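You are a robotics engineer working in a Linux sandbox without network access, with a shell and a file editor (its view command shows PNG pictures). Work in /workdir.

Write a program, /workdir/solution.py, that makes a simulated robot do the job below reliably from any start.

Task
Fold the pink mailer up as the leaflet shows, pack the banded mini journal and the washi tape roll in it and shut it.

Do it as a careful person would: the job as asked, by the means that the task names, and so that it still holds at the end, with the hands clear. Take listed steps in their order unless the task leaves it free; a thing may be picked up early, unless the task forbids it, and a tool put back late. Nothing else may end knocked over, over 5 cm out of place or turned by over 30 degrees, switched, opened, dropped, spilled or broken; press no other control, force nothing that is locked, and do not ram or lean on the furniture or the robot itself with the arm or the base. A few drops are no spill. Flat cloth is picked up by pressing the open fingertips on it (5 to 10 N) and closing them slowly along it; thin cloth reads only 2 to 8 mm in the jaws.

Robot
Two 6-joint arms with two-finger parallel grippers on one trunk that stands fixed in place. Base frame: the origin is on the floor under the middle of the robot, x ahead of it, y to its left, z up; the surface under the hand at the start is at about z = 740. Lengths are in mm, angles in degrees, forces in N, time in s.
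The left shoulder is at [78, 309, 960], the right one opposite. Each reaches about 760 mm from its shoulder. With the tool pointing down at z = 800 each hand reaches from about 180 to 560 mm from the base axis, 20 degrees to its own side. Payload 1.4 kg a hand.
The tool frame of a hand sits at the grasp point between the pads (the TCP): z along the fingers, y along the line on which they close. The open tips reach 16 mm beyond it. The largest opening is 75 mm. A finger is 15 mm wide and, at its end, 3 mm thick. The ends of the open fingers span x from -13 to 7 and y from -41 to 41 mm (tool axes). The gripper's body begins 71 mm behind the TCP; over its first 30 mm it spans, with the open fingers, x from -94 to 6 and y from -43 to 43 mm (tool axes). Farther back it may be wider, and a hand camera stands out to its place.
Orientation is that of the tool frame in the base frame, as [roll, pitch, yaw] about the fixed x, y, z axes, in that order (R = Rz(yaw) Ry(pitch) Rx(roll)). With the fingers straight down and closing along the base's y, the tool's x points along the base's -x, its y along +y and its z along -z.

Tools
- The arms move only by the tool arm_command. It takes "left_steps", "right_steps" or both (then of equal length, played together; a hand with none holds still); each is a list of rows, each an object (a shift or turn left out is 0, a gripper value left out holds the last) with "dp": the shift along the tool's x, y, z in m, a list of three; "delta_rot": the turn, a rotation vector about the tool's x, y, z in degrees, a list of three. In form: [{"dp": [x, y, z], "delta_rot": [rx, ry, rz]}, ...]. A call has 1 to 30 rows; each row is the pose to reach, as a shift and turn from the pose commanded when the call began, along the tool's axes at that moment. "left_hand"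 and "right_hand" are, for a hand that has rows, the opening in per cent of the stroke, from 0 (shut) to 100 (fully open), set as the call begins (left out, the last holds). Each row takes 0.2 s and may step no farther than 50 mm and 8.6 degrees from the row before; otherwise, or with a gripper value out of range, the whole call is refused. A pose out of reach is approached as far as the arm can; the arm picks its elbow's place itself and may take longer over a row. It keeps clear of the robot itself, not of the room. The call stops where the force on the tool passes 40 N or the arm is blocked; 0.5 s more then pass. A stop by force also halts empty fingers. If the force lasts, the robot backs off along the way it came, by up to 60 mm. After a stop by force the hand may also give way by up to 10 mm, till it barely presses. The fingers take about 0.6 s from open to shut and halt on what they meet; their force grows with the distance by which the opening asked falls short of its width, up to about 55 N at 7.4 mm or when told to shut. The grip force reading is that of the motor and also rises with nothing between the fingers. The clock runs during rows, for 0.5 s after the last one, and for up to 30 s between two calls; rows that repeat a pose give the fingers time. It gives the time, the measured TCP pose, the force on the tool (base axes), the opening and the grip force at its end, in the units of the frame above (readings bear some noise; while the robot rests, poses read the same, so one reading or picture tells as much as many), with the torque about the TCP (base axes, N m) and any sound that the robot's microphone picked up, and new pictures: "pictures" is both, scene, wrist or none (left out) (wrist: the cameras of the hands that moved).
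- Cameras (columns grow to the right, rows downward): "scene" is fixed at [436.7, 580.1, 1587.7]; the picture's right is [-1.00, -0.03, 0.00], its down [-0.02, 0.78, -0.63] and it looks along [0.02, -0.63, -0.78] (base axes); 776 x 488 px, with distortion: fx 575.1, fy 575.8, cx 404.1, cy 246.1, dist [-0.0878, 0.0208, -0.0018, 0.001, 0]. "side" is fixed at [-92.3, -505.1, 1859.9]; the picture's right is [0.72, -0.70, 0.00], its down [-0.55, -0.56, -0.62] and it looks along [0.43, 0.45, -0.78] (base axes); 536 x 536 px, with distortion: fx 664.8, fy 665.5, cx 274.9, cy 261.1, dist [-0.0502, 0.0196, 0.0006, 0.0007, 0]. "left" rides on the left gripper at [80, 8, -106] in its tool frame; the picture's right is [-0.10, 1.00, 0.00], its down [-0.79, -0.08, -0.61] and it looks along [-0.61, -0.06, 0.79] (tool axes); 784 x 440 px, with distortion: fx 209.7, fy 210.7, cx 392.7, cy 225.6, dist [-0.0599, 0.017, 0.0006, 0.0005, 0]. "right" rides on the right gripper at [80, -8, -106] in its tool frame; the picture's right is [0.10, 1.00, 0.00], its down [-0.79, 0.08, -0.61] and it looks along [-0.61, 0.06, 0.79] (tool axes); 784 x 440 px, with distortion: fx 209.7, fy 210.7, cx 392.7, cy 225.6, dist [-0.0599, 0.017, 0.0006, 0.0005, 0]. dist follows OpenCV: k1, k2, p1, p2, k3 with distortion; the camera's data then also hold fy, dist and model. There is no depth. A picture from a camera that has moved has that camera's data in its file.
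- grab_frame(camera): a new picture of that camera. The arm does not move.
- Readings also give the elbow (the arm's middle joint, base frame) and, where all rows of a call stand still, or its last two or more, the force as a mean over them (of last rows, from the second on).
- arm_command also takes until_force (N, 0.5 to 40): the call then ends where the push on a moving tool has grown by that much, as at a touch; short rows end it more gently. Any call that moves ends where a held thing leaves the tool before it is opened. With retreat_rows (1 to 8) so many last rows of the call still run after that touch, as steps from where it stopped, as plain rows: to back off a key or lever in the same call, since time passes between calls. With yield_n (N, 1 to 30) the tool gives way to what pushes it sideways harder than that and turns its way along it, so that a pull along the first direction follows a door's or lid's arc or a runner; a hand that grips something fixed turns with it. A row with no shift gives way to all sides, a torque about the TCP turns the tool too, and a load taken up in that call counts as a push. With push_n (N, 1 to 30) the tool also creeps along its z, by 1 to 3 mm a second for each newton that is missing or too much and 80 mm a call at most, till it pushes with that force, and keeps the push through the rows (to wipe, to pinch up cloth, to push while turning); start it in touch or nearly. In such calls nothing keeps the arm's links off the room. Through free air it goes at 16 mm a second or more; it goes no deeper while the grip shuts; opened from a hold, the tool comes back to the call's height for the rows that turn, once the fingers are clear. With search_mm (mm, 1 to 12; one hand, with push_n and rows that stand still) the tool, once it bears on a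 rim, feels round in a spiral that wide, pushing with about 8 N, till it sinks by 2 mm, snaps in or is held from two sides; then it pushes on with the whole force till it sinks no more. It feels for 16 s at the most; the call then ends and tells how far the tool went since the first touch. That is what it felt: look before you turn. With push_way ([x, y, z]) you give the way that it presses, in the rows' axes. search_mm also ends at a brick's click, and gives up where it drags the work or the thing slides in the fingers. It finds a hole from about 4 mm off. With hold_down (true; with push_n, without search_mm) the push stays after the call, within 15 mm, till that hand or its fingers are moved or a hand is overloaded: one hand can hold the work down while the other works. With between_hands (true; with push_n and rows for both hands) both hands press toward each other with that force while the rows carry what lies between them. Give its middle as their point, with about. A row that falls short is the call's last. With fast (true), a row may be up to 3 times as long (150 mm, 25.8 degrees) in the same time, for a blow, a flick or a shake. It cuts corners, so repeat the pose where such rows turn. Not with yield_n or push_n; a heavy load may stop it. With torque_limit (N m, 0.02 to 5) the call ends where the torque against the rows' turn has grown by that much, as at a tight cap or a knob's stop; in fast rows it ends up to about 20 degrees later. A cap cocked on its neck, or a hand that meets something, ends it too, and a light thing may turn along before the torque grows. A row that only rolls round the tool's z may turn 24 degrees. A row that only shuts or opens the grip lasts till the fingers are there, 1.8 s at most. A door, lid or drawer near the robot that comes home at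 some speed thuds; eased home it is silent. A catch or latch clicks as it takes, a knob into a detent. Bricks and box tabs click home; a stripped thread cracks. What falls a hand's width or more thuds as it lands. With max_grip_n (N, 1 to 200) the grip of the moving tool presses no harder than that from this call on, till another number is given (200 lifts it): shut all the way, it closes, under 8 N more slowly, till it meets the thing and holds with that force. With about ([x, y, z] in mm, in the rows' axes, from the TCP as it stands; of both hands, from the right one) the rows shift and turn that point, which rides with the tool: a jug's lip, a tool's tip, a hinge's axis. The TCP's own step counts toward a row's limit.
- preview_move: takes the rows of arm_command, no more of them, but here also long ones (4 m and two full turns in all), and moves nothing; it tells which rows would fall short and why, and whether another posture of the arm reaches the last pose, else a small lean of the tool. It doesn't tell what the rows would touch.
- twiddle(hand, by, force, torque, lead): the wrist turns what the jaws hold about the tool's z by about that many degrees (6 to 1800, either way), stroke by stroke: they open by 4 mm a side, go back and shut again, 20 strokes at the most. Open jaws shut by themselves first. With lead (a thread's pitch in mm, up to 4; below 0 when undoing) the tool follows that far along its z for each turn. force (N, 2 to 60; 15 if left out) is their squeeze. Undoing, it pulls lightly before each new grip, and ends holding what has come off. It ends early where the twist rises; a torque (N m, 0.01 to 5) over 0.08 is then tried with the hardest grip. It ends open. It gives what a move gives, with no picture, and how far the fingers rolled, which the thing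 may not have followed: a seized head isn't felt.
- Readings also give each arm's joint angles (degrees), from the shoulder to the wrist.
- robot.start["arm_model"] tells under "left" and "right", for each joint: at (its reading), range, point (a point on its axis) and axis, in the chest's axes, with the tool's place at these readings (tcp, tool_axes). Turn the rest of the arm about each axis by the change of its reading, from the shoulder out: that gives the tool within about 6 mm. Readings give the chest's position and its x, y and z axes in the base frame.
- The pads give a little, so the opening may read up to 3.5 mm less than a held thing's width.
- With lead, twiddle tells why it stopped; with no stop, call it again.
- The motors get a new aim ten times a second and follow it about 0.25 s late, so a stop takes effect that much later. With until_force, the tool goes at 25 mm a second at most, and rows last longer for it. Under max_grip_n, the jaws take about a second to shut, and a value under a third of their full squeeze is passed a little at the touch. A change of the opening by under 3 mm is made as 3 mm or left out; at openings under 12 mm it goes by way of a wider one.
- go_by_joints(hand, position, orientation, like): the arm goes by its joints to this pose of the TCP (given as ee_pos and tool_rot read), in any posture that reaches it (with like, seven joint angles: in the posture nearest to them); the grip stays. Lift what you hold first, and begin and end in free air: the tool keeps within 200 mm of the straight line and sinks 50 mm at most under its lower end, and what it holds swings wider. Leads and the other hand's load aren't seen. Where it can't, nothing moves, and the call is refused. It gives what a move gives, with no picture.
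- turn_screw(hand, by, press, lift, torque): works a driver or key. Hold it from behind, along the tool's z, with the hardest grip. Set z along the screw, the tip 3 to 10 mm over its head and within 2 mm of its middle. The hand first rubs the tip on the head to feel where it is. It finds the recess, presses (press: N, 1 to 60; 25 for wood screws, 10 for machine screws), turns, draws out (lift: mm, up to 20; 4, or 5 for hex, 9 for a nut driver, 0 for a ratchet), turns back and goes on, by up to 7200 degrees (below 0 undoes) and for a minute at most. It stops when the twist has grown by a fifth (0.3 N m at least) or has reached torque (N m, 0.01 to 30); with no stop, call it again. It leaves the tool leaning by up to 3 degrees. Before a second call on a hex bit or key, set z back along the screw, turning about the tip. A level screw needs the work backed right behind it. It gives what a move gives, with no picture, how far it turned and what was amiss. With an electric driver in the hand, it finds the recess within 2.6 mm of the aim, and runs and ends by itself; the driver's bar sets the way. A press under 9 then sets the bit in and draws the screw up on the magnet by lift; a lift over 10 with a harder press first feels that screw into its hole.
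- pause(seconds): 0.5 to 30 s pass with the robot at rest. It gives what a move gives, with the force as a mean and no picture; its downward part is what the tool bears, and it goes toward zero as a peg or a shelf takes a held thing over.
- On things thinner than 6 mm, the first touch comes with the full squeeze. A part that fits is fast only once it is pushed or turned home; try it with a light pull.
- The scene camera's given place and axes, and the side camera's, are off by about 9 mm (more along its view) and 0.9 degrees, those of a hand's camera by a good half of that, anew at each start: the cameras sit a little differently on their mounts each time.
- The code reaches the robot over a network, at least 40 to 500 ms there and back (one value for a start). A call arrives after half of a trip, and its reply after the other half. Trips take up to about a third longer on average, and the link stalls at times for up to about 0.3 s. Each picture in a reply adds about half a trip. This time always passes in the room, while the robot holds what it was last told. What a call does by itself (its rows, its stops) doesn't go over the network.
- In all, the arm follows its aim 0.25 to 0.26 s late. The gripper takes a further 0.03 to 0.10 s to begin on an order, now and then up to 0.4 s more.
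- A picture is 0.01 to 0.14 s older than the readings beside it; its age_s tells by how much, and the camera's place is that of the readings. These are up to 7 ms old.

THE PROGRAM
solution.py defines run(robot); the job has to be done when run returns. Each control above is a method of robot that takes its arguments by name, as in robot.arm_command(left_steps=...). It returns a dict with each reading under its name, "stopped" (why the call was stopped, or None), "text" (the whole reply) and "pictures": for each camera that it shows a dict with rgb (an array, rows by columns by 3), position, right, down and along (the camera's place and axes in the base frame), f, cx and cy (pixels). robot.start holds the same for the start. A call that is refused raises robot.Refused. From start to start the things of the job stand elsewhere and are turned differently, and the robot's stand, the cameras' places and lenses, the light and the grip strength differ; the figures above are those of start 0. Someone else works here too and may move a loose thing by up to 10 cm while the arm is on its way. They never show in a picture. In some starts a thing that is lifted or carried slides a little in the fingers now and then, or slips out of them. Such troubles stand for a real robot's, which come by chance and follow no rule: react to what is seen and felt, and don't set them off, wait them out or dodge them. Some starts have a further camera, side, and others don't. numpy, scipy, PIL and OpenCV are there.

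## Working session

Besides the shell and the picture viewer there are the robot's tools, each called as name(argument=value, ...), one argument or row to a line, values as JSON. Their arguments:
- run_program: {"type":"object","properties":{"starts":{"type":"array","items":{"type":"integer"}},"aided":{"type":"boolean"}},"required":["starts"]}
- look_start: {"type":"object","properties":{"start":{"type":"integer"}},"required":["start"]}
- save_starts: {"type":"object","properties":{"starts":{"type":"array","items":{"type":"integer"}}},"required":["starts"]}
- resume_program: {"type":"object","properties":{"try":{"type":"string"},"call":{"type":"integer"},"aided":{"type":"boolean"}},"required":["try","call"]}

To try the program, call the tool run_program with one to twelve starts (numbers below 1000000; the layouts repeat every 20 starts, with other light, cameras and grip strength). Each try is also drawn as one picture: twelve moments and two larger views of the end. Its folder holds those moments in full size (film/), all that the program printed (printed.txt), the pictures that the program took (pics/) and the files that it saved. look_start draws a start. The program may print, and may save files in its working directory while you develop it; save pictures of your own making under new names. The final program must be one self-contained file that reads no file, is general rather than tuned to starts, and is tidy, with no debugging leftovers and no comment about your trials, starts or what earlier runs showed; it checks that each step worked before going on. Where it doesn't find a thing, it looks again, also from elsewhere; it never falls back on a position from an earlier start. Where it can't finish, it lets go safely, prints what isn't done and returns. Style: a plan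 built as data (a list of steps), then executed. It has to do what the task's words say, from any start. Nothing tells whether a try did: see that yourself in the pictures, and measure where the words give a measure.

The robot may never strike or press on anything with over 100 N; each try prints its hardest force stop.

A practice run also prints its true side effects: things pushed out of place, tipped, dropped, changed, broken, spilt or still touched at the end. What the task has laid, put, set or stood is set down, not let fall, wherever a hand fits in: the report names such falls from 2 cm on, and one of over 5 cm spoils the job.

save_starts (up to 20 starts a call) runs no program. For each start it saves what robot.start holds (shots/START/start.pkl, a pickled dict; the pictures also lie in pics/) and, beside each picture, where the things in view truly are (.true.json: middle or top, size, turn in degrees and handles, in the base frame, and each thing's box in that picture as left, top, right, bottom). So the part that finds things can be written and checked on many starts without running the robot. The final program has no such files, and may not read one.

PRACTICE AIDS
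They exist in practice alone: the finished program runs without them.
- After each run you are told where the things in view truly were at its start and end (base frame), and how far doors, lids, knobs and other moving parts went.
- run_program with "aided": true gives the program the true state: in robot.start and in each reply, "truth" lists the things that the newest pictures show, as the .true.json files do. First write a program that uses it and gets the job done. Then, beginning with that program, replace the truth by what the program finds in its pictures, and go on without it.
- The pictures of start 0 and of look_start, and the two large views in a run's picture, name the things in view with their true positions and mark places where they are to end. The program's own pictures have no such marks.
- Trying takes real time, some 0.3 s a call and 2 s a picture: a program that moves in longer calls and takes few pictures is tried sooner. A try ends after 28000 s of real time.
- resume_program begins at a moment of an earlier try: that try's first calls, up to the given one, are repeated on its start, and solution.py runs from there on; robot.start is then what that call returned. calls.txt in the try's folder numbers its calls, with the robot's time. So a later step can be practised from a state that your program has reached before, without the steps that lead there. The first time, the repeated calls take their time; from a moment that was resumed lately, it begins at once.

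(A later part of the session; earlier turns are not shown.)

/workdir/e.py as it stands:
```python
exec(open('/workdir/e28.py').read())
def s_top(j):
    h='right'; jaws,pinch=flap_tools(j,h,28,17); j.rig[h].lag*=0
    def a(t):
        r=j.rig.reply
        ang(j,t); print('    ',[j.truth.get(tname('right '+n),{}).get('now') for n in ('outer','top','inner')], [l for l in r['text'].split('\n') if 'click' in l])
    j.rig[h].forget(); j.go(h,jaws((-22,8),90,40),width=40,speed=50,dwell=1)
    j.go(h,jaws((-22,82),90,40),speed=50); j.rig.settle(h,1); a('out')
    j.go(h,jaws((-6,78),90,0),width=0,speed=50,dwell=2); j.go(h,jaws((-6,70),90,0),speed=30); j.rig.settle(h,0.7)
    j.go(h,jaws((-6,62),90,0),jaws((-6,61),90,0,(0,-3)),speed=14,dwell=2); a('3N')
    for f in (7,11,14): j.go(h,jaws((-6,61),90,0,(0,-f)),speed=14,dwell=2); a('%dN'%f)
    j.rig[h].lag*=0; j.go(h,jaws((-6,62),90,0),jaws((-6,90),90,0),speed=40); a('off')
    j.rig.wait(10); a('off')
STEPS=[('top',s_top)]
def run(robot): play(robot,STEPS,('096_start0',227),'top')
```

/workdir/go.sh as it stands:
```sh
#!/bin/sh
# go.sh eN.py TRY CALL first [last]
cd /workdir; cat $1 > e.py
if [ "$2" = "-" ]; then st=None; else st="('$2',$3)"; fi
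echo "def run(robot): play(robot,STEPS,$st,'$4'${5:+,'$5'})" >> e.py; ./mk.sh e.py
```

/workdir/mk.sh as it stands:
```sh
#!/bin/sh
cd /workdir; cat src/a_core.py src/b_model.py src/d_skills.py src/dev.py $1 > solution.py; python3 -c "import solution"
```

```bash
cd /workdir && cat src/d_skills.py
```

```text
# ---------------------------------------------------------------- handling the card

TRAIL = 100
WALL = 57.9


def leaning(hand, heading, lean, spin=0):
    """Tool turn in the mailer's frame: the wrist leans to the front (heading 0) or to the hand's own side (90);
    the camera is on that side, turned further by spin."""
    return rot(z=heading * SIDE[hand]) @ rot(x=lean) @ rot(z=90 + spin * SIDE[hand]) @ DOWN


def back_off(T, distance):
    return T @ shift(z=-distance)


def down(force):
    return np.array([0, 0, -force])


def flap_grip(side, lean=18, ahead=25, depth=20):
    """A grip on a side's inner wall, ahead of its middle, with the camera to the front."""
    return side + ' inner', tip_at((SIDE[side] * ahead, 56.9 - depth, 0), upright(0, lean, SIDE[side]))


def ear_grip(side, wall, lean, height=32, depth=20):
    """A grip on an ear, from its free end, with the camera toward the wall's foot."""
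    top = SIDE[side] * (1 if wall == 'front' else -1)
    return '%s %s ear' % (side, wall), tip_at((top * height, 48 - depth, 0), upright(0, -lean, -top))


def wing_grip(side):
    """A grip on a wing, from above, with the camera over the lid."""
    top = -SIDE[side]
    return side + ' wing', tip_at((top * 64, 34, 0), upright(0, 97, top))


LID_GRIP = 'lid', tip_at((-55, 78, 0), upright(0, -32, 1))
TUCK_GRIP = 'flap', tip_at((-25, 32, 0), upright(0, 0, -1))


# How far each ear is swept and at what height; then, at three angles, the hand's heading, lean and spin.
EAR_SWEEPS = {
    'right back ear': (146, 12, (20, 115, 165), (95, 40, 30), (42, 42, 42), (-97, -80, -85)),
    'right front ear': (137, 12, (20, 115, 165), (78, 80, 105), (44, 42, 35), (0, -35, -75)),
    'left back ear': (146, 30, (0, 75, 145), (103, 50, 26), (32, 44, 47), (-102, -78, -78)),
    'left front ear': (142, 30, (0, 75, 145), (1, 29, 73), (20, 48, 57), (-91, -33, -45))}


class SideFlap:
    """Tool poses at a side flap, given in its cross-section: outward and upward from the foot of its outer wall."""

    def __init__(self, box, side):
        self.side, self.frame = SIDE[side], box.hinge(side + ' outer')

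    def jaws(self, tip, slope, width, force=(0, 0), ahead=None):
        """The inner fingertip at tip, the fingers rising from it at slope."""
        pad = TIP + [0, self.side * width / 2, 0]
        turn = upright(slope, np.interp(slope, [25, 50], [10, 31]), self.side)
        ahead = ahead or np.interp(tip[1], [10, 45], [16, 27])
        return pushing(self.frame @ tip_at((self.side * ahead, *tip), turn, pad[1]), self.frame[:3, :3] @ (0, *force), pad)

    def astride(self, outer, top, inner, inside, outside, force=0, aside=0):
        """A fingertip on the inner wall and one on the outer, so far from their top, with the creases at these angles."""
        knee = polar(0, WALL, outer) + polar(0, 6.9, outer + top)
        a = (knee + polar(0, inside, outer + top + inner) + polar(0, 1.5, outer + top + inner - 90))[1:]
        span = (polar(0, WALL - outside, outer) + polar(0, 1.5, outer - 90))[1:] - a
        width = np.linalg.norm(span)
        return self.jaws(a + (aside, 0), 90 + np.degrees(np.arctan2(*span[::-1])), width, polar(0, force, outer + 90)[1:]), width


class Item:
    """A thing to be packed: its frame stands under its middle, with y the way in which it is gripped."""

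    def __init__(self, frame, width, turns, squeeze):
        self.frame, self.width, self.turns, self.squeeze = frame, width, turns, squeeze


class Job:
    def __init__(self, robot):
        self.rig = Rig(robot)
        self.box = None
        self.grips = {}

    def require(self, condition, complaint):
        if not condition:
            raise Trouble(complaint)

    def reach(self, hand, pose, width=None):
        self.rig.travel({hand: pose}, self.box.dots(), width)

    def go(self, hand, *waypoints, **options):
        return self.rig.move({hand: list(waypoints)}, **options)

    def level(self):
        return on_table(*place_of(self.box.frame))

    def park(self, hand):
        s = SIDE[hand]
        self.reach(hand, self.level() @ tip_at((190 * s, -20, 150), rot(y=10 * s) @ rot(z=90) @ DOWN))

    def regrip(self):
        """Note anew how the hands hold the mailer, as it is now known to stand."""
        self.grips = {hand: (name, inv(self.box.panel(name)) @ self.rig[hand].pose) for hand, (name, _) in self.grips.items()}

    def bring(self, *goals, press=0, speed=110, spin=30):
        """Take the mailer through these states with the hands that hold it."""
        paths = {hand: [] for hand in self.grips}
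        for goal in goals:
            ends = [gap(self.box.panel(name) @ grip, goal.panel(name) @ grip) for name, grip in self.grips.values()]
            count = 1 + int(max(max(np.linalg.norm(step[:3]) / 40, np.linalg.norm(step[3:]) / 11) for step in ends))
            for share in np.linspace(0, 1, count + 1)[1:]:
                state = self.box.toward(goal, share)
                for hand, (name, grip) in self.grips.items():
                    paths[hand].append(pushing(state.panel(name) @ grip, down(press)))
            self.box = goal
        self.require(self.rig.move(paths, speed=speed, spin=spin), 'an arm was stopped with the mailer in its hand')
        for hand in self.grips:
            self.require(self.rig[hand].width > 1, 'the card slipped out of the %s hand' % hand)

    def bite(self, hand, name, grip, width, skew=0, run_up=45):
        """Come in along a panel, or askew to it, and close the jaws on it."""
        def poses():
            bitten = self.box.folded({name: self.box.angles[name] + skew})
            T = bitten.panel(name) @ grip
            return bitten, T, shift(*self.box.panel(name)[:3, 2] * -37 * sin(skew)) @ T

        self.reach(hand, back_off(poses()[2], run_up), width)
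        self.look(hand)
        bitten, T, opened = poses()
        self.go(hand, back_off(opened, run_up))
        self.rig.settle(hand)
        self.go(hand, opened, speed=50)
        self.peek('in', hand)  #dev
        self.go(hand, opened, T, width=0, max_grip_n=200, dwell=3, speed=40)
        self.box, self.grips[hand] = bitten, (name, grip)
        self.peek('bitten', hand)  #dev
        self.require(self.rig[hand].width > 1, 'the %s hand missed the %s' % (hand, name))

    def let_go(self, hand, width=30, distance=45):
        T = self.rig[hand].aim
        self.go(hand, T, T, back_off(T, distance), width=width, speed=70)
        self.grips.pop(hand, None)

    def pin(self, hand, point, turn, force, brace=(0, 0)):
        """Hold the mailer down with the shut fingers."""
        def pose(height):
            return self.level() @ shift(z=height) @ tip_at(point, turn)

        self.reach(hand, pose(45), 0)
        self.look(hand)
        self.go(hand, pose(10), speed=70)
        self.rig.settle(hand, 1.5)
        self.go(hand, pose(-2), self.bearing_down(hand, pose(0), force, brace), speed=14)
        self.peek('pinned', hand)  #dev

    def bearing_down(self, hand, T, force, brace=(0, 0)):
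        """A waypoint that presses down; far out, where the arm is soft, it leans outward a little."""
        outward = T[:3, 3] - [60, -300 * SIDE[hand], T[2, 3]]
        for slant in np.arange(0, 0.21, 0.04):
            push = self.level()[:3, :3] @ (*brace, -force) + outward / np.linalg.norm(outward) * slant * force
            trail = np.linalg.norm(gap(T, self.rig[hand].order(*pushing(T, push)))[:3])
            if trail < TRAIL:
                break
        return pushing(T, push * min(1, TRAIL / trail))

    def unpin(self, hand):
        T = self.rig[hand].aim
        self.go(hand, shift(z=3) @ T, back_off(shift(z=25) @ T, 45), speed=70)

    def pin_floor(self, hand, x, y, heading=45, force=17):
        self.pin(hand, (x, y, CARD), leaning(hand, heading, 35), force, (-3 * SIDE[hand], 0))

    def pin_wall(self, hand, y=-20):
        self.pin(hand, (SIDE[hand] * 82, y, WALL + CARD), leaning(hand, 75, 35, -40), 14)

    def scoop(self, hand, lean=18, width=44, ahead=25):
        """Take hold of a flat side flap: one pad bears against its edge, lifts it and slides in under it."""
        s, radius = SIDE[hand], 60.4

        def finger(point, force=(0, 0, 0), slope=83, width=width):
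            C = Mailer(self.level()).hinge(hand + ' inner') @ shift(y=-3.5)
            pad = TIP - [0, s * width / 2, 0]
            turn = rot(z=-s * np.interp(slope, [55, 75], [0, 12])) @ upright(slope, lean, s)
            return pushing(C @ tip_at(point, turn, pad[1]), C[:3, :3] @ force, pad)

        def bearing(angle, slope, sunk, thrust, width=width):
            spring = 1.2 + 130 * np.radians(min(angle, 11 + 0.45 * angle)) / radius
            force = polar(0, spring if thrust else 1, angle + 90) - polar(0, thrust, angle)
            return finger(polar(s * ahead, radius, angle) - polar(0, sunk, slope), force, slope, width)

        edge = polar(s * ahead, radius, 0) - (0, 0, 2.5)
        self.reach(hand, finger(edge + (0, 6, 37))[0], width)
        self.look(hand)
        self.go(hand, finger(edge + (0, 6, 10)), speed=50)
        self.rig.settle(hand, 1)
        self.go(hand, finger(edge + (0, 6, -1)), finger(edge + (0, 6, 0), down(4)),
                finger(edge, (0, -4.4, -4)), finger(edge, (0, -11, -4)), speed=14)
        free = self.rig[hand].lag.copy()
        self.go(hand, bearing(9, 83, 2, 8), bearing(18, 80, 2, 8), bearing(26, 72, 2, 8), speed=40)
        for row in ((30, 56, 4, 7), (36, 48, 12, 5), (44, 48, 20, 2), (50, 52, 22, 0)):
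            self.rig.learn_lag(hand, 0.5)
            self.go(hand, bearing(*row), speed=50)
        self.peek('scooped', hand)  #dev
        self.rig.learn_lag(hand, 0.7)
        self.go(hand, bearing(50, 52, 22, 0, 22), width=22)
        self.box = self.box.folded({hand + ' top': 26, hand + ' inner': 26})
        name, grip = self.grips[hand] = flap_grip(hand, lean, ahead)
        self.go(hand, self.box.panel(name) @ grip, width=0, max_grip_n=200, dwell=3)
        self.rig[hand].lag = free
        self.require(self.rig[hand].width > 1, 'the %s flap did not lift' % hand)

    def lead_flap(self, hand, *rows, speed=50):
        """Lead the side flap in the hand through rows of its three angles, a thrust along its outer wall and a lift."""
        name, grip = self.grips[hand]
        path = []
        for outer, top, inner, thrust, lift in rows:
            self.box = self.box.folded({hand + ' outer': outer, hand + ' top': top, hand + ' inner': inner})
            T = self.box.panel(name) @ grip
            force = self.box.panel(hand + ' outer')[:3, :3] @ (0, -thrust, lift)
            path.append(pushing(T, force, apply(inv(T), self.box.panel(name)[:3, 3])))
        self.require(self.go(hand, *path, speed=speed), 'the %s arm was stopped at the side flap' % hand)

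    def break_top(self, hand):
        """Of the two creases at a side wall's top, make the outer one give way: the thrust adds to its load."""
        self.lead_flap(hand, (0, 26, 24, 0, -4), (0, 30, 24, 6, -4), (0, 40, 22, 10, -4), speed=40)
        self.lead_flap(hand, *[(0, top, inner, 10, -4) for top, inner in ((52, 18), (64, 14), (76, 11), (88, 8), (94, 6))])
        self.rig.wait(10)
        self.peek('top', hand)  #dev
        self.lead_flap(hand, (0, 82, 8, 0, -1), (0, 52, 6, 0, 0))

    def lift_wall(self, hand):
        """Lift a side's outer wall by its flap, so that a finger fits under it."""
        self.lead_flap(hand, (2, 60, 8, 0, 1), (12, 60, 8, 0, 4), (26, 55, 8, 0, 4), (44, 45, 6, 0, 3))
        self.peek('lifted', hand)  #dev
        self.lead_flap(hand, (24, 46, 9, 0, 0))
        self.let_go(hand)

    def stand_wall(self, hand):
        """Push a side's outer wall upright with the shut fingers."""
        def finger(angle, force=0, aside=0):
            tip = (polar(0, 47, angle) + polar(0, 5, angle - 90))[1:] + (aside, 0)
            return SideFlap(self.box, hand).jaws(tip, np.interp(angle, [20, 90], [28, 55]), 0, polar(0, force, angle + 90)[1:], 12)

        start = self.box.angles[hand + ' outer'] - 3
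        self.reach(hand, back_off(finger(start, aside=25)[0], 30), 0)
        self.go(hand, finger(start, aside=25), speed=60)
        self.rig.settle(hand)
        free = self.rig[hand].lag.copy()
        for rows in (((start, 0), (30, 3), (45, 4), (60, 4)), ((75, 3), (89, 3))):
            self.go(hand, *[finger(max(angle, start), force) for angle, force in rows], speed=50)
            self.rig.learn_lag(hand, 0.6)
        self.go(hand, finger(89, 3))
        self.rig.wait(10)
        self.peek('stood', hand)  #dev
        self.rig[hand].lag = free
        self.go(hand, finger(70), finger(50), finger(40, aside=25), speed=60)
        self.box = self.box.folded({hand + ' outer': 51})

    def poke_ear(self, hand, wall):
        """Sweep an ear round its upright crease with the shut fingers."""
        s, t, name = SIDE[hand], 1 if wall == 'back' else -1, '%s %s ear' % (hand, wall)
        goal, height, angles, *turns = EAR_SWEEPS[name]
        arm = self.rig[hand]

        def finger(angle, radius=33, force=0):
            C = self.box.hinge(name)
            point = apply(C, polar(-s * t * height, radius, angle) - polar(0, 5, angle + 90))
            point[2] = max(point[2], TABLE + 12)
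            turn = rot(z=place_of(self.box.frame)[2]) @ leaning(hand, *[np.interp(angle, angles, row) for row in turns])
            return pushing(tip_at(point, turn) @ shift(x=4), C[:3, :3] @ polar(0, force, angle + 90))

        self.reach(hand, back_off(finger(-30, 45)[0], 25), 0)
        self.look(hand)
        self.go(hand, finger(-30, 45), speed=60)
        self.rig.settle(hand, 2)
        free = arm.lag.copy()
        for angle in (0, 20, 40, 60, 85, 110, goal - 10, goal):
            self.go(hand, finger(angle, force=1.5), speed=60)
            self.rig.learn_lag(hand, 0.6)
        self.peek('poked', hand)  #dev
        self.rig.wait(15)
        arm.lag = free
        self.go(hand, *[finger(a) for a in (120, 100, 85, 65)], finger(50, 45), back_off(finger(45, 55)[0], 40), speed=70)
        self.box = self.box.folded({name: 82})

    def steady_back(self, place):
        """Take the lid with the left hand and hold the back wall upright, and the mailer down, by it."""
        hand, (name, grip) = 'left', LID_GRIP
        straight = self.box.folded({'back': 88, 'lid': 0})
        T = straight.panel(name) @ grip
        opened = shift(*apply(self.box.panel(name) @ grip, TIP - [0, 0, 30]) - apply(T, TIP - [0, 0, 30])) @ T
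        self.reach(hand, back_off(opened, 60), 62)
        self.rig.settle(hand, 2)
        self.go(hand, opened, speed=60)
        self.go(hand, opened, pushing(T, down(2)), width=0, max_grip_n=200, dwell=3, speed=60)
        self.require(self.rig[hand].width > 1, 'the left hand missed the lid')
        self.box, self.grips[hand] = straight, LID_GRIP
        self.look()
        self.bring(self.box.folded({'back': 89, 'lid': 9}).placed(*place), press=-1, speed=60)
        self.bring(self.box, press=7)

    def right_front(self):
        """Push the front wall upright; it stays close to that."""
        def finger(angle, force=0, off=4):
            P = self.box.folded({'front': angle}).panel('front')
            turn = rot(z=place_of(self.box.frame)[2]) @ leaning('right', 45, 25, 50)
            return pushing(tip_at(apply(P, (-45, 45, -off)), turn), P[:3, 2] * force)

        start = self.box.angles['front']
        self.reach('right', finger(start, off=20)[0], 0)
        self.rig.settle('right', 2)
        self.go('right', finger(85, 0.5), finger(96, 0.5), speed=25, dwell=2)
        self.peek('front', 'right')  #dev
        self.go('right', finger(start, off=20), speed=20)
        self.box = self.box.folded({'front': 85})

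    def roll_wall(self, hand):
        """With a finger on either side, roll a side's inner wall over the ears and squeeze it till its tab is in the slot."""
        flap, arm = SideFlap(self.box, hand), self.rig[hand]
        (ready, _), width = flap.astride(55, 70, 14, 42, 20, aside=45)
        self.reach(hand, ready, width)
        self.rig.settle(hand)
        free = arm.lag.copy()
        for rows in ([(55, 70, 14, 42, 20, 1, 20), (57, 70, 14, 42, 20, 1), (70, 70, 14, 42, 20, 1)],
                     [(80, 70, 14, 42, 20, 1), (86, 70, 16, 41, 20, 1)]):
            self.go(hand, *[flap.astride(*row)[0] for row in rows], speed=50)
            self.rig.learn_lag(hand, 0.5)
        self.peek('up', hand)  #dev
        for row in ((82, 20, 42, 26), (90, 32, 42, 32), (92, 48, 42, 37), (92, 64, 42, 40)):
            pose, width = flap.astride(89, *row, 1)
            self.go(hand, pose, speed=30, width=width, max_grip_n=200, dwell=2)
            self.rig.learn_lag(hand, 0.4)
        self.peek('over', hand)  #dev
        arm.lag = free
        self.go(hand, flap.jaws((-31, 11), 90, 33), width=33, speed=25, dwell=1)
        self.rig.learn_lag(hand, 0.6)
        self.box = self.box.folded({hand + ' outer': 90, hand + ' top': 76, hand + ' inner': 103, hand + ' front ear': 90, hand + ' back ear': 90})
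        for width, force in ((22, 0), (6, 0), (11, 0), (8, 6)):
            self.go(hand, flap.jaws((-3.5 - max(width, 9) / 2, 9), 91, max(width, 9), (0, -force)), width=width, speed=15, dwell=4)
            self.peek('w%d' % width, hand)  #dev
        self.require(arm.width < 12, 'the %s wall did not close on its ears' % hand)
        arm.lag = free
        self.go(hand, flap.jaws((-8, 12), 91, 9), speed=30)
        self.go(hand, flap.jaws((-14, 14), 90, 22), flap.jaws((-14, 71), 90, 22, ahead=32), width=22, speed=50)

    def click_wall(self, hand):
        """Press on a side wall's top till its tab clicks home."""
        def finger(height, force=0):
            return SideFlap(self.box, hand).jaws((-6, height), 90, 0, (0, -force), ahead=30)

        self.rig.settle(hand)
        self.go(hand, finger(70), width=0, speed=40, dwell=2)
        self.rig.settle(hand, 0.7)
        clicks = self.rig.clicks
        self.go(hand, finger(61), finger(60, 3), speed=14)
        for force in (6, 8, 11):
            self.go(hand, finger(60, force), speed=14, dwell=2)
            self.peek('%dN' % force, hand)  #dev
            if self.rig.clicks > clicks:
                break
        self.go(hand, finger(62), back_off(finger(66)[0], 30), speed=40)
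        self.require(self.rig.clicks > clicks, 'the %s tab did not click' % hand)
        self.box = self.box.folded({hand + ' top': 88, hand + ' inner': 91, 'front': 88})

    def twist_wall(self, wall, stance, rest):
        """With an ear in the right hand, bend its wall far over; the left hand turns the rest of the mailer against it."""
        ear = 'right %s ear' % wall
        self.bring(self.box.folded({wall: 160, ear: -8}).placed(*stance))
        self.peek('twisted', 'right')  #dev
        self.rig.wait(22)
        self.bring(*[self.box.folded({wall: 86, ear: 0}).placed(*place) for place in rest])
        self.let_go('right')

    def pack(self, name, x):
        """Set an item down on the floor, x to the right of its middle."""
        hand, item = 'right', self.items[name]
        grip = tip_at((7, 0, 4), leaning(hand, 90, 24))
        turn = max(item.turns, key=lambda turn: leeway(hand, [shift(z=z) @ item.frame @ rot(z=turn) @ grip for z in (0, 60)]))
        self.reach(hand, shift(z=60) @ item.frame @ rot(z=turn) @ grip, STROKE)
        T = item.frame @ rot(z=turn) @ grip
        self.go(hand, shift(z=25) @ T, speed=70)
        self.rig.settle(hand, 1)
        self.go(hand, T, speed=25)
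        self.go(hand, T, width=0, max_grip_n=item.squeeze, dwell=7)
        self.peek('gripped', hand)  #dev
        self.go(hand, shift(z=70) @ T, speed=70)
        self.require(abs(self.rig[hand].width - item.width) < 6, 'the %s is not in the hand' % name)

        def over(height):
            return self.level() @ shift(x, -height / 10, CARD + height) @ grip

        self.reach(hand, over(85))
        self.look(hand)
        self.go(hand, over(66), speed=60)
        self.rig.settle(hand)
        self.go(hand, over(10), speed=50)
        self.rig.settle(hand, 1)
        self.go(hand, over(-1), speed=14, dwell=1)
        self.peek('down', hand)  #dev
        self.go(hand, over(0), width=item.width + 9, dwell=3)
        self.go(hand, over(85), speed=60)

    def fold_wing(self, hand):
        name, grip = wing_grip(hand)
        self.bite(hand, name, grip, 36, run_up=35)
        for angle in (50, 100, 140, 156):
            self.bring(self.box.folded({name: angle}))
            self.rig.learn_lag(hand, 0.5)
            self.peek('wing', hand)  #dev
        self.rig.wait(20)
        self.rig[hand].lag *= 0.3
        self.bring(self.box.folded({name: 90}))
        self.let_go(hand)

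    def bend_tuck(self, hand):
        name, grip = TUCK_GRIP
        self.bite(hand, name, grip, 40, run_up=35)
        for angle, force in ((15, 4), (45, 3.5), (78, 2.5)):
            self.box = self.box.folded({name: angle})
            T = self.box.panel(name) @ grip
            self.go(hand, pushing(T, self.box.panel('lid')[:3, 2] * -force, apply(inv(T), self.box.panel(name)[:3, 3])), speed=50)
            self.peek('tuck', hand)  #dev
        self.rig.wait(15)
        self.bring(self.box.folded({name: 44}))
        self.let_go(hand)

    def tuck(self, hand, x=-10, along=33):
        """With one fingertip on the tuck flap, bring the lid down and the flap in behind the front wall."""
        rest = self.box.angles['flap']

        def finger(lid, flap, off=0, loaded=True):
            P = self.box.folded({'lid': lid, 'flap': flap}).panel('flap')
            turn = rot(z=place_of(self.box.frame)[2]) @ leaning(hand, *[np.interp(lid + flap, [40, 180], row) for row in ((110, 25), (15, 30), (-20, 65))])
            normal = loaded * min(260, 7 * (flap - rest) + 130) / along
            drag = loaded * (300 - normal * (along + 100 * cos(flap))) / (100 * sin(flap))
            force = P[:3, :3] @ (0, np.clip(drag, -0.5 * normal, 0.5 * normal), normal)
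            return pushing(tip_at(apply(P, (x, along, -4 - off)), turn) @ shift(x=4), force)

        start = self.box.angles['lid']
        self.reach(hand, finger(start, rest, 25, False)[0], 0)
        self.rig.settle(hand)
        free = self.rig[hand].lag.copy()
        self.go(hand, finger(start, rest, 0, False), speed=30)
        for lid, flap in ((12, 56), (25, 76), (38, 95), (50, 108), (60, 114), (68, 111)):
            self.go(hand, finger(lid, flap), speed=35)
            self.peek('tuck %d %d' % (lid, flap), hand)  #dev
            self.rig.learn_lag(hand, 0.6)
        self.rig[hand].lag = free
        self.box = self.box.folded({'lid': 68, 'flap': 104})
        T = finger(68, 104, 4, False)[0]
        self.go(hand, shift(z=4) @ T, back_off(shift(z=20) @ T, 40), speed=25)

    def shut_lid(self, hand, x=-10):
        def finger(lid, force=0, off=0):
            P = self.box.folded({'lid': lid}).panel('lid')
            turn = rot(z=place_of(self.box.frame)[2]) @ leaning(hand, 80, 15)
            return pushing(tip_at(apply(P, (x, 85, -1.5 - off)), turn), down(force))

        start = self.box.angles['lid']
        self.reach(hand, finger(start, off=25)[0], 0)
        self.rig.settle(hand)
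        self.go(hand, finger(start), finger(start + 2, 5), finger(88, 7), speed=14)
        self.peek('down', hand)  #dev
        self.go(hand, finger(92, 11), speed=14, dwell=2)
        self.rig.wait(20)
        self.peek('shut', hand)  #dev
        self.box = self.box.folded({'lid': 90, 'flap': 90})
        self.go(hand, finger(90), finger(90, off=50), speed=40)
```

```bash
cd /workdir && cat dry.py ol.py o5.py; ls runs | tail -5
```

```text
"""kinematic dry run: python3 dry.py plan.py [first [last]]"""
import sys
exec(open('/workdir/ol.py').read())
class Fake:
    def __init__(s):
        s.start={'text':'','stopped':None}
        for h,p in (('left',[285,430,1004]),('right',[378,-224,952])): s.start.update({h+'_ee_pos':p,h+'_tool_rot':[180,0,180],h+'_width':75,h+'_contact_force':[0,0,0]})
class DryRig(Rig):
    def wait(s,t): s.time+=t
    def learn_lag(s,h,gain=0): return 0
    def move(s,paths,speed=100,spin=30,dwell=0,width=None,**o):
        n=max(map(len,paths.values())); rows=s.rows({h:p+p[-1:]*(n-len(p)) for h,p in paths.items()},speed,spin); F=frames(s.job.box)
        n=len(next(iter(rows.values()))); s.time+=0.2*(n+dwell)+0.9; s.calls+=1; fn=[f.function for f in __import__('inspect').stack()[1:5] if f.function not in ('go','travel','<lambda>')][0]
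        for k in range(n):
            for h,r in rows.items():
                a=s[h]; a.command,a.aim,a.push=r[k]; a.q=a.joints(a.aim,a.push)
                if width is not None: a.width=width
            if k%2 and k<n-1: continue
            sh={h:arm_shape(h,inverse(h,s[h].command)[0],s[h].width) for h in HANDS}
            s.note('apart',(np.linalg.norm(sh['left'][:,None,:3]-sh['right'][:,:3],axis=2)-sh['right'][:,3]-sh['left'][:,3:]).min(),fn)
            for h in rows:
                a=s[h]; q,sp=inverse(h,a.aim); qc=inverse(h,a.order(a.aim,a.push))[0]; m=np.minimum(np.minimum(q,qc)-JOINT_LOW,JOINT_HIGH-np.maximum(q,qc))
                s.note(h[0]+'J',m.min(),'J%d %s'%(m.argmin()+1,fn)); s.note(h[0]+'reach',sp,fn); s.note('beam',(off_beam(sh[h][:,:3])-sh[h][:,3]).min(),h[0]+' '+fn)
                c=np.vstack([arm_shape(h,q,a.width),np.c_[apply(a.aim,fine(a.width)[:,:3]),fine(a.width)[:,3]]]); c=c[np.linalg.norm(c[:,:3]-apply(a.aim,TIP),axis=1)>30+a.width/2]
                s.note('table',(c[:,2]-c[:,3]-TABLE).min(),h[0]+' '+fn)
                if fn not in ('bring','lead_flap') and not (h in s.job.grips):
                    d=[(dist(F[i:i+1],c[:,:3],i)-c[:,3]).min() if not (fn in SKIP and any(w in NM[i] for w in SKIP[fn]) and (h in NM[i] or ' ' not in NM[i])) else 99 for i in range(len(NM))]
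                    s.note(h[0]+'box',min(d),NM[int(np.argmin(d))]+' '+fn+' at %s w%.0f'%(apply(inv(s.job.box.frame)@a.aim,TIP).round().astype(int),a.width))
        return True
    def note(s,k,v,w):
        if k not in s.m or v<s.m[k][0]: s.m[k]=(v,w)
SKIP={'poke_ear':['ear'],'scoop':['inner','top'],'stand_wall':['outer','inner','top'],'roll_wall':['outer','inner','top'],'tuck':['lid','flap','wing']}
def dist(F,P,i=None):
    L=np.einsum('kji,knj->kni',F[:,:3,:3],P[None]-F[:,None,:3,3]); c=np.clip(np.round(L[...,:2]+200),0,399).astype(int)
    return np.hypot(DT[(np.arange(len(F)) if i is None else np.array([i]))[:,None],c[...,1],c[...,0]],L[...,2]).min(0)-1.5
class DryJob(Job):
    def __init__(s,place):
        s.rig=DryRig(Fake()); s.rig.job=s; s.rig.time=0; s.rig.calls=0; s.rig.m={}; s.box=Mailer(on_table(*place)); s.grips={}
    def require(s,*a): pass
    def peek(s,*a,**k): pass
    def look(s,*a,**k): pass
LIM={'apart':15,'lJ':6,'rJ':6,'lreach':12,'rreach':12,'beam':6,'table':4,'lbox':5,'rbox':5}
def dry(steps,place=(390,70,-108),first=None,last=None,j=None,quiet=False):
    j=j or DryJob(place); on=first is None
    for n,f in steps:
        j.rig.m={}; on|=n==first
        try: f(j)
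        except Trouble as e: print(n,'TROUBLE',e); break
        if on and not quiet: print('%-8s %4.0fs'%(n,j.rig.time),'; '.join('%s %.0f (%s)'%(k,v,w) for k,(v,w) in j.rig.m.items() if v<LIM[k]))
        if n==last: break
    return j
if __name__=='__main__':
    exec(open(sys.argv[1]).read()); j=dry(STEPS,(390,70,-108),*sys.argv[2:]); print(j.rig.calls,'calls')
import pickle,time,itertools
for _f in ('a_core','b_model','d_skills'): exec(open('/workdir/src/%s.py'%_f).read())
np.set_printoptions(precision=1, suppress=True, linewidth=200)
def state(run,n):
    d=pickle.load(open('/workdir/runs/%s/st_%d.pkl'%(run,n),'rb')); return Mailer(d['frame'],d['angles']),d
NM=list(PANELS); DT=[]
for n in NM:
    m=np.ones((420,400),np.uint8); cv2.fillPoly(m,[np.round(CORNERS[n][:,:2]+200).astype(np.int32)],0); DT.append(cv2.distanceTransform(m,cv2.DIST_L2,5))
DT=np.array(DT)
def dist(F,P):
    L=np.einsum('kji,knj->kni',F[:,:3,:3],P[None]-F[:,None,:3,3]); c=np.clip(np.round(L[...,:2]+200),0,399).astype(int)
    return np.hypot(DT[np.arange(len(F))[:,None],c[...,1],c[...,0]],L[...,2]).min(0)-1.5
def fine(width):
    b=[]
    for z in np.arange(14,-34,-3.):
        back=np.interp(-z,[-14,-7,0,11,22,33],[-2,-11,-20,-35,-50,-98]); r=np.interp(-z,[-14,-7,0,11,22,33],[3,4,5,8,12,15])/2
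        for x in np.linspace(back+r,7-r,2+int((7-back)/5)): b+=[(x,s*(width/2+r),z-r+2,r) for s in (-1,1)]
    return np.array(b)
def room(hand,T,F,width=0,other=None,skip=0):
    q=inverse(hand,T)[0]; b=arm_shape(hand,q,width); f=fine(width); f[:,:3]=apply(T,f[:,:3]); c=np.vstack([b,f]); c=c[np.linalg.norm(c[:,:3]-apply(T,TIP),axis=1)>skip]
    r=[(dist(F,c[:,:3])-c[:,3]).min(),(c[:,2]-c[:,3]-TABLE).min(),leeway(hand,[T])]
    if other is not None: r.append((np.linalg.norm(b[:,None,:3]-other[:,:3],axis=2)-other[:,3]-b[:,3:]).min())
    return np.array(r)
def frames(b): P=b.panels(); return np.array([P[n] for n in NM])
def search(hand,cases,other=None,width=0,H=range(-30,181,15),L=range(0,81,10),S=range(-180,180,20),top=4,wts=(1,1,0.7,0.3),skip=0):
    trees=[frames(b) for b,_ in cases]; out=[]
    for h,l,s in itertools.product(H,L,S):
        Ts=[tip_at(p,rot(z=place_of(b.frame)[2])@leaning(hand,h,l,s)) for b,p in cases]
        if leeway(hand,Ts)<2: continue
        r=np.min([room(hand,T,t,width,other,skip) for T,t in zip(Ts,trees)],0); out.append(((r*wts[:len(r)]).min(),(h,l,s),r))
    out.sort(key=lambda x:-x[0])
    for o in out[:top]: print('  %.1f'%o[0],o[1],o[2])
def margins(hand,T,F,width=0,other=None,skip=14,push=None):
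    q,sp=inverse(hand,T); b=arm_shape(hand,q,width); f=fine(width); f[:,:3]=apply(T,f[:,:3]); c=np.vstack([b,f]); c=c[np.linalg.norm(c[:,:3]-apply(T,TIP),axis=1)>skip]
    far=np.linalg.norm(c[:,:3]-apply(T,TIP),axis=1); need=np.clip((far-10)/60,0.15,1)
    r=[((dist(F,c[:,:3])-c[:,3])/need).min(),((c[:,2]-c[:,3]-TABLE)/need).min(),min((q-JOINT_LOW).min(),(JOINT_HIGH-q).min())*1.2,sp/2,(off_beam(b[:,:3])-b[:,3]).min()*0.7]
    r.append(99 if other is None else (np.linalg.norm(b[:,None,:3]-other[:,:3],axis=2)-other[:,3]-b[:,3:]).min()*0.4)
    return np.array(r)
def optimise(f,starts,step,n=250,cap=14,seed=0):
    rng=np.random.default_rng(seed); out=[]
    def sc(x): r=f(x); return -np.log(np.exp(-np.minimum(r,cap+10)/3).sum())*3,r
    for x in starts:
        x=np.array(x,float); v,r=sc(x)
        for k in range(n):
            y=x+rng.normal(size=len(x))*step*(rng.random(len(x))<0.45)*(1-0.75*k/n); w,q=sc(y)
            if w>v: x,v,r=y,w,q
        out.append((v,x,r))
    for v,x,r in sorted(out,key=lambda o:-o[0]): print('  %.1f'%v,x.round().astype(int),r.reshape(-1,6).min(0) if r.size%6==0 else r)
def arm_at(h,T,w=0): return arm_shape(h,inverse(h,T)[0],w)
import sys
exec(open('/workdir/ol.py').read())
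h=sys.argv[1]; o=OTHER[h]; s=SIDE[h]; place=(380,120,-97)
TR={n:90 for n in CREASES if n not in ('lid','flap','left wing','right wing')}; TR.update(front=88,back=88)
B=Mailer(on_table(*place)).folded(TR)
if h=='left': B=B.folded({'right wing':92})
name=h+' wing'; cases=[]
for a in (-31,-30,0,30,60,90,120,155):
    b=B.folded({name:max(a,0)}); p=apply(b.hinge(name),polar(-s*50,40 if a>=0 else 45,a)-polar(0,5,a+90)); cases.append((a,frames(b),p))
def f(x):
    X=x[:9].reshape(3,3); H=B.frame@tip_at((-10,-12,19),leaning(o,*x[9:])); ob=arm_at(o,H)
    r=[margins(h,tip_at(p,rot(z=place[2])@leaning(h,*[np.interp(a,[0,80,155],c) for c in X]))@shift(x=4,z=-25*(a==-31)),F,0,ob) for a,F,p in cases]
    r+=[margins(o,T,F) for T,F in ((H,cases[0][1]),(H,cases[-1][1]),(shift(z=45)@H,cases[0][1]))]
    return np.array(r).ravel()-np.abs(np.diff(X,axis=1)).sum()/100
print(h); optimise(f,[(105,70,50,55,55,55,-60,-40,-20,80,40,0),(100,70,60,45,50,60,20,20,20,70,45,-60),(105,60,40,45,45,45,-100,-85,-80,90,45,40)],np.array([10,10,10,5,5,5,14,14,14,10,5,14]),400)
093_start0
094_start0
095_start0
096_start0
097_start0
```

```bash
cd /workdir && ./go.sh plan.py - 0 hold1 click
```

```text
(no output)
```

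run_program(
  starts=[0],
  aided=true,
)

```text
start 0: the program crashed; ended at 36 s after 24 calls; force stops 1, the hardest at 40 N; side effects: mailer is still touched; picture: runs/098_start0/film.png
truly, at the start (base frame, mm): pink mailer middle [390.0, 70.0, 741.0], turned -108.0 degrees; banded mini journal middle [508.0, -229.0, 752.0], turned -5.0 degrees; pink mailer inside top [394.0, 69.0, 743.0], turned -108.0 degrees; washi tape roll middle [495.0, -323.0, 752.0], turned 171.0 degrees; order board middle [503.0, -269.0, 742.0], turned -9.0 degrees; pink mailer right inner wall middle [333.0, -102.0, 741.0], turned to -0.0 degrees (shut 90.0, open 0.0); pink mailer right wall top middle [343.0, -72.0, 741.0], turned to -0.0 degrees (shut 90.0, open 0.0); pink mailer right back ear middle [431.0, -57.0, 741.0], turned to 0.0 degrees (shut 90.0, open 0.0); pink mailer right outer wall middle [353.0, -42.0, 741.0], turned to -0.0 degrees (shut 90.0, open 0.0); pink mailer right lid wing middle [511.0, -73.0, 741.0], turned to 0.0 degrees (shut 90.0, open 0.0); pink mailer right front ear middle [281.0, -7.0, 741.0], turned to -0.0 degrees (shut 90.0, open 0.0); pink mailer left front ear middle [349.0, 197.0, 741.0], turned to -0.0 degrees (shut 90.0, open 0.0); pink mailer back wall middle [467.0, 45.0, 741.0], turned to -0.0 degrees (shut 90.0, open 0.0); pink mailer left inner wall middle [447.0, 242.0, 741.0], turned to -0.0 degrees (shut 90.0, open 0.0); pink mailer lid middle [542.0, 20.0, 741.0], turned to -0.0 degrees (shut 90.0, open 0.0); pink mailer left wall top middle [437.0, 212.0, 741.0], turned to -0.0 degrees (shut 90.0, open 0.0)
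truly, at the end (base frame, mm): pink mailer middle [390.0, 63.0, 741.0], turned -110.0 degrees; banded mini journal middle [508.0, -229.0, 752.0], turned -5.0 degrees; pink mailer inside top [394.0, 61.0, 743.0], turned -110.0 degrees; washi tape roll middle [495.0, -323.0, 752.0], turned 171.0 degrees; pink mailer left inner wall middle [451.0, 233.0, 744.0], turned to 6.4 degrees (shut 90.0, open 0.0); pink mailer front wall middle [314.0, 90.0, 742.0], turned to 0.4 degrees (shut 90.0, open 0.0); pink mailer left wall top middle [440.0, 204.0, 742.0], turned to -1.2 degrees (shut 90.0, open 0.0); pink mailer back wall middle [466.0, 35.0, 741.0], turned to 0.0 degrees (shut 90.0, open 0.0); pink mailer left outer wall middle [430.0, 173.0, 742.0], turned to 0.3 degrees (shut 90.0, open 0.0); pink mailer right outer wall middle [350.0, -48.0, 742.0], turned to 0.3 degrees (shut 90.0, open 0.0); pink mailer left front ear middle [352.0, 191.0, 742.0], turned to 0.0 degrees (shut 90.0, open 0.0); pink mailer right front ear middle [279.0, -12.0, 742.0], turned to 0.1 degrees (shut 90.0, open 0.0); pink mailer right back ear middle [428.0, -65.0, 742.0], turned to 0.1 degrees (shut 90.0, open 0.0); pink mailer right wall top middle [339.0, -78.0, 742.0], turned to -0.1 degrees (shut 90.0, open 0.0); pink mailer left back ear middle [501.0, 137.0, 742.0], turned to 0.0 degrees (shut 90.0, open 0.0); pink mailer lid middle [540.0, 9.0, 742.0], turned to -0.0 degrees (shut 90.0, open 0.0)
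truly, parts that move: pink mailer right inner wall turns from 90 (shut) to 0 (open) degrees: -0 at the start, -0 to -0 on the way, -0 at the end; pink mailer right wall top turns from 90 (shut) to 0 (open) degrees: -0 at the start, -0.1 to -0 on the way, -0.1 at the end; pink mailer right back ear turns from 90 (shut) to 0 (open) degrees: 0 at the start, 0 to 0.1 on the way, 0.1 at the end; pink mailer right outer wall turns from 90 (shut) to 0 (open) degrees: -0 at the start, -0 to 0.3 on the way, 0.3 at the end; pink mailer right lid wing turns from 90 (shut) to 0 (open) degrees: 0 at the start, 0 to 0 on the way, 0 at the end; pink mailer right front ear turns from 90 (shut) to 0 (open) degrees: -0 at the start, -0 to 0.1 on the way, 0.1 at the end; pink mailer left front ear turns from 90 (shut) to 0 (open) degrees: -0 at the start, -0 to -0 on the way, 0 at the end; pink mailer back wall turns from 90 (shut) to 0 (open) degrees: -0 at the start, -0 to 0.1 on the way, 0 at the end
2 look 
7 pinned | err [-4.1 -2.2  0.4] F [ 0.8  0.2 14.5] w 0.0
8 look 
MARK 8 hold1
    [ 390   70 -108    0    0    0] 
10 look 
21 scooped lt=10 li=14 | err [-22.9   1.5  -6.6] F [-9.7 -1.7  1.6] w 44.7
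23 STOP stopped in row 2 (right hand): the force on the tool passed its limit 
Traceback (most recent call last):
  File "solution.py", line 1072, in run
    def run(robot): play(robot,STEPS,None,'hold1','click')
                    ~~~~^^^^^^^^^^^^^^^^^^^^^^^^^^^^^^^^^^
  File "solution.py", line 1026, in play
    f(j); j.look(); j.mark(n); j.show()
    ~^^^
  File "solution.py", line 1028, in s_scoop1
    def s_scoop1(j): j.scoop('left'); j.break_top('left'); j.unpin('right'); j.park('right')
                     ~~~~~~~^^^^^^^^
  File "solution.py", line 691, in scoop
    self.require(self.rig[hand].width > 1, 'the %s flap did not lift' % hand)
    ~~~~~~~~~~~~^^^^^^^^^^^^^^^^^^^^^^^^^^^^^^^^^^^^^^^^^^^^^^^^^^^^^^^^^^^^^
  File "solution.py", line 567, in require
    raise Trouble(complaint)
<run_path>.Trouble: the left flap did not lift
```

```bash
cd /workdir && grep -n "def scoop" -A48 src_ctx9/d_skills.py; grep -n "def pin\|def hold" -A22 src_ctx9/d_skills.py | head -60; grep -n "hold1\|scoop1" e3*.py e2[5-9].py | head; cat runs/098_start0/calls.txt | cut -c1-200
```

```text
122:    def scoop(self, hand, lean=18, width=44, ahead=25):
123-        """Take hold of a flat side flap: one pad bears against its edge, lifts it and slides in under it."""
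124-        s, radius, start = SIDE[hand], 60.4, self.flap_angle(hand)
125-        C = Mailer(self.box.frame).hinge(hand + ' inner') @ shift(y=-3.5)
126-
127-        def finger(point, force=(0, 0, 0), slope=83, width=width):
128-            pad = TIP - [0, s * width / 2, 0]
129-            turn = rot(z=-s * np.interp(slope, [55, 75], [0, 12])) @ upright(slope, lean, s)
130-            return pushing(C @ tip_at(point, turn, pad[1]), C[:3, :3] @ force, pad)
131-
132-        def bearing(angle, slope, sunk, thrust, width=width):
133-            spring = 1.2 + 130 * np.radians(min(angle, 11 + 0.45 * angle)) / radius
134-            force = polar(0, spring if thrust else 1, angle + 90) - polar(0, thrust, angle)
135-            return finger(polar(s * ahead, radius, angle) - polar(0, sunk, slope), force, slope, width)
136-
137-        edge = polar(s * ahead, radius, 0) - (0, 0, 2)
138-        self.reach(hand, finger(edge + (0, 6, 37))[0], width)
139-        self.go(hand, finger(edge + (0, 6, 10)), speed=50)
140-        self.rig.settle(hand, 1)
141-        self.go(hand, finger(edge + (0, 6, -1)), finger(edge + (0, 6, 0), down(4)),
142-                finger(edge, (0, -4.4, -4)), finger(edge, (0, -11, -4)), speed=14)
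143-        free = self.rig[hand].lag.copy()
144-        self.go(hand, bearing(9, 83, 2, 8), bearing(18, 80, 2, 8), bearing(26, 72, 2, 8), speed=40)
145-        for row in ((30, 56, 4, 7), (36, 48, 12, 5), (44, 48, 20, 2), (50, 52, 22, 0)):
146-            self.peek('scoop', hand)  #dev
147-            self.rig.learn_lag(hand, 0.5)
148-            self.go(hand, bearing(*row), speed=50)
149-        self.peek('scooped', hand)  #dev
150-        self.rig.learn_lag(hand, 0.7)
151-        self.go(hand, bearing(50, 52, 22, 0, 22), width=22)
152-        self.box = self.box.folded({hand + ' top': 26, hand + ' inner': 26})
153-        name, grip = self.grips[hand] = flap_grip(hand, lean, ahead)
154-        self.go(hand, self.box.panel(name) @ grip, width=0, max_grip_n=200, dwell=3)
155-        self.peek('bitten', hand)  #dev
156-        self.rig[hand].lag = free
157-        assert self.rig[hand].width > 1
158-
159-    def poke_ear(self, hand, wall, radius=33, height=12, goal=170, force=1.5):
160-        """Sweep an ear round its upright crease with the shut fingers."""
161-        s, t, name = SIDE[hand], 1 if wall == 'back' else -1, '%s %s ear' % (hand, wall)
162-        turns = {'back': ((95, 40, 30), (42, 42, 42), (-97, -80, -85)), 'front': ((78, 80, 105), (44, 42, 35), (5 * s - 5, -35, -75))}[wall]
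163-        C, arm = self.box.hinge(name), self.rig[hand]
164-
165-        def finger(angle, radius=radius, force=0):
166-            point = apply(C, polar(-s * t * height, radius, angle) - polar(0, 5, angle + 90))
167-            point[2] = max(point[2], TABLE + 12)
168-            turn = rot(z=place_of(self.box.frame)[2]) @ leaning(hand, *[np.interp(angle, [20, 115, 165], pair) for pair in turns])
169-            return pushing(tip_at(point, turn) @ shift(x=4), C[:3, :3] @ polar(0, force, angle + 90))
170-
94:    def hold(self, hand, x, y, heading=45, lean=35, spin=0, force=20, brace=(0, 0)):
95-        """Pin the floor down with the shut fingers; the wrist leans to the front (heading 0) or to its side (90)."""
96-        def pose(height):
97-            return self.box.frame @ tip_at((x, y, CARD + height), leaning(hand, heading, lean, spin))
98-
99-        self.reach(hand, pose(45), 0)
100-        self.go(hand, pose(10), speed=70)
101-        self.rig.settle(hand, 2)
102-        self.go(hand, pose(-2), self.bearing_down(hand, pose(0), force, brace), speed=14)
103-        self.peek('hold', hand)  #dev
104-
105-    def bearing_down(self, hand, T, force, brace=(0, 0)):
106-        """A waypoint that presses down; far out, where the arm is soft, it leans outward a little."""
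107-        outward = T[:3, 3] - [60, -300 * SIDE[hand], T[2, 3]]
108-        for slant in np.arange(0, 0.21, 0.04):
109-            push = self.box.frame[:3, :3] @ (*brace, -force) + outward / np.linalg.norm(outward) * slant * force
110-            trail = np.linalg.norm(gap(T, self.rig[hand].order(*pushing(T, push)))[:3])
111-            if trail < TRAIL:
112-                break
113-        return pushing(T, push * min(1, TRAIL / trail))
114-
115-    def unhold(self, hand):
116-        T = self.rig[hand].aim
1 3.0 s arm_command
2 3.4 s grab_frame
3 5.0 s arm_command
4 6.1 s arm_command
5 7.1 s arm_command
6 10.6 s arm_command
7 10.9 s grab_frame
8 11.4 s grab_frame
9 14.7 s arm_command
10 15.0 s grab_frame
11 16.7 s arm_command
12 17.7 s arm_command
13 18.9 s arm_command
14 20.0 s arm_command
15 23.6 s arm_command
16 25.6 s arm_command
17 27.3 s arm_command
18 28.6 s arm_command
19 29.9 s arm_command
20 30.9 s arm_command
21 31.4 s grab_frame
22 33.1 s arm_command
23 34.1 s arm_command
24 36.0 s arm_command
```

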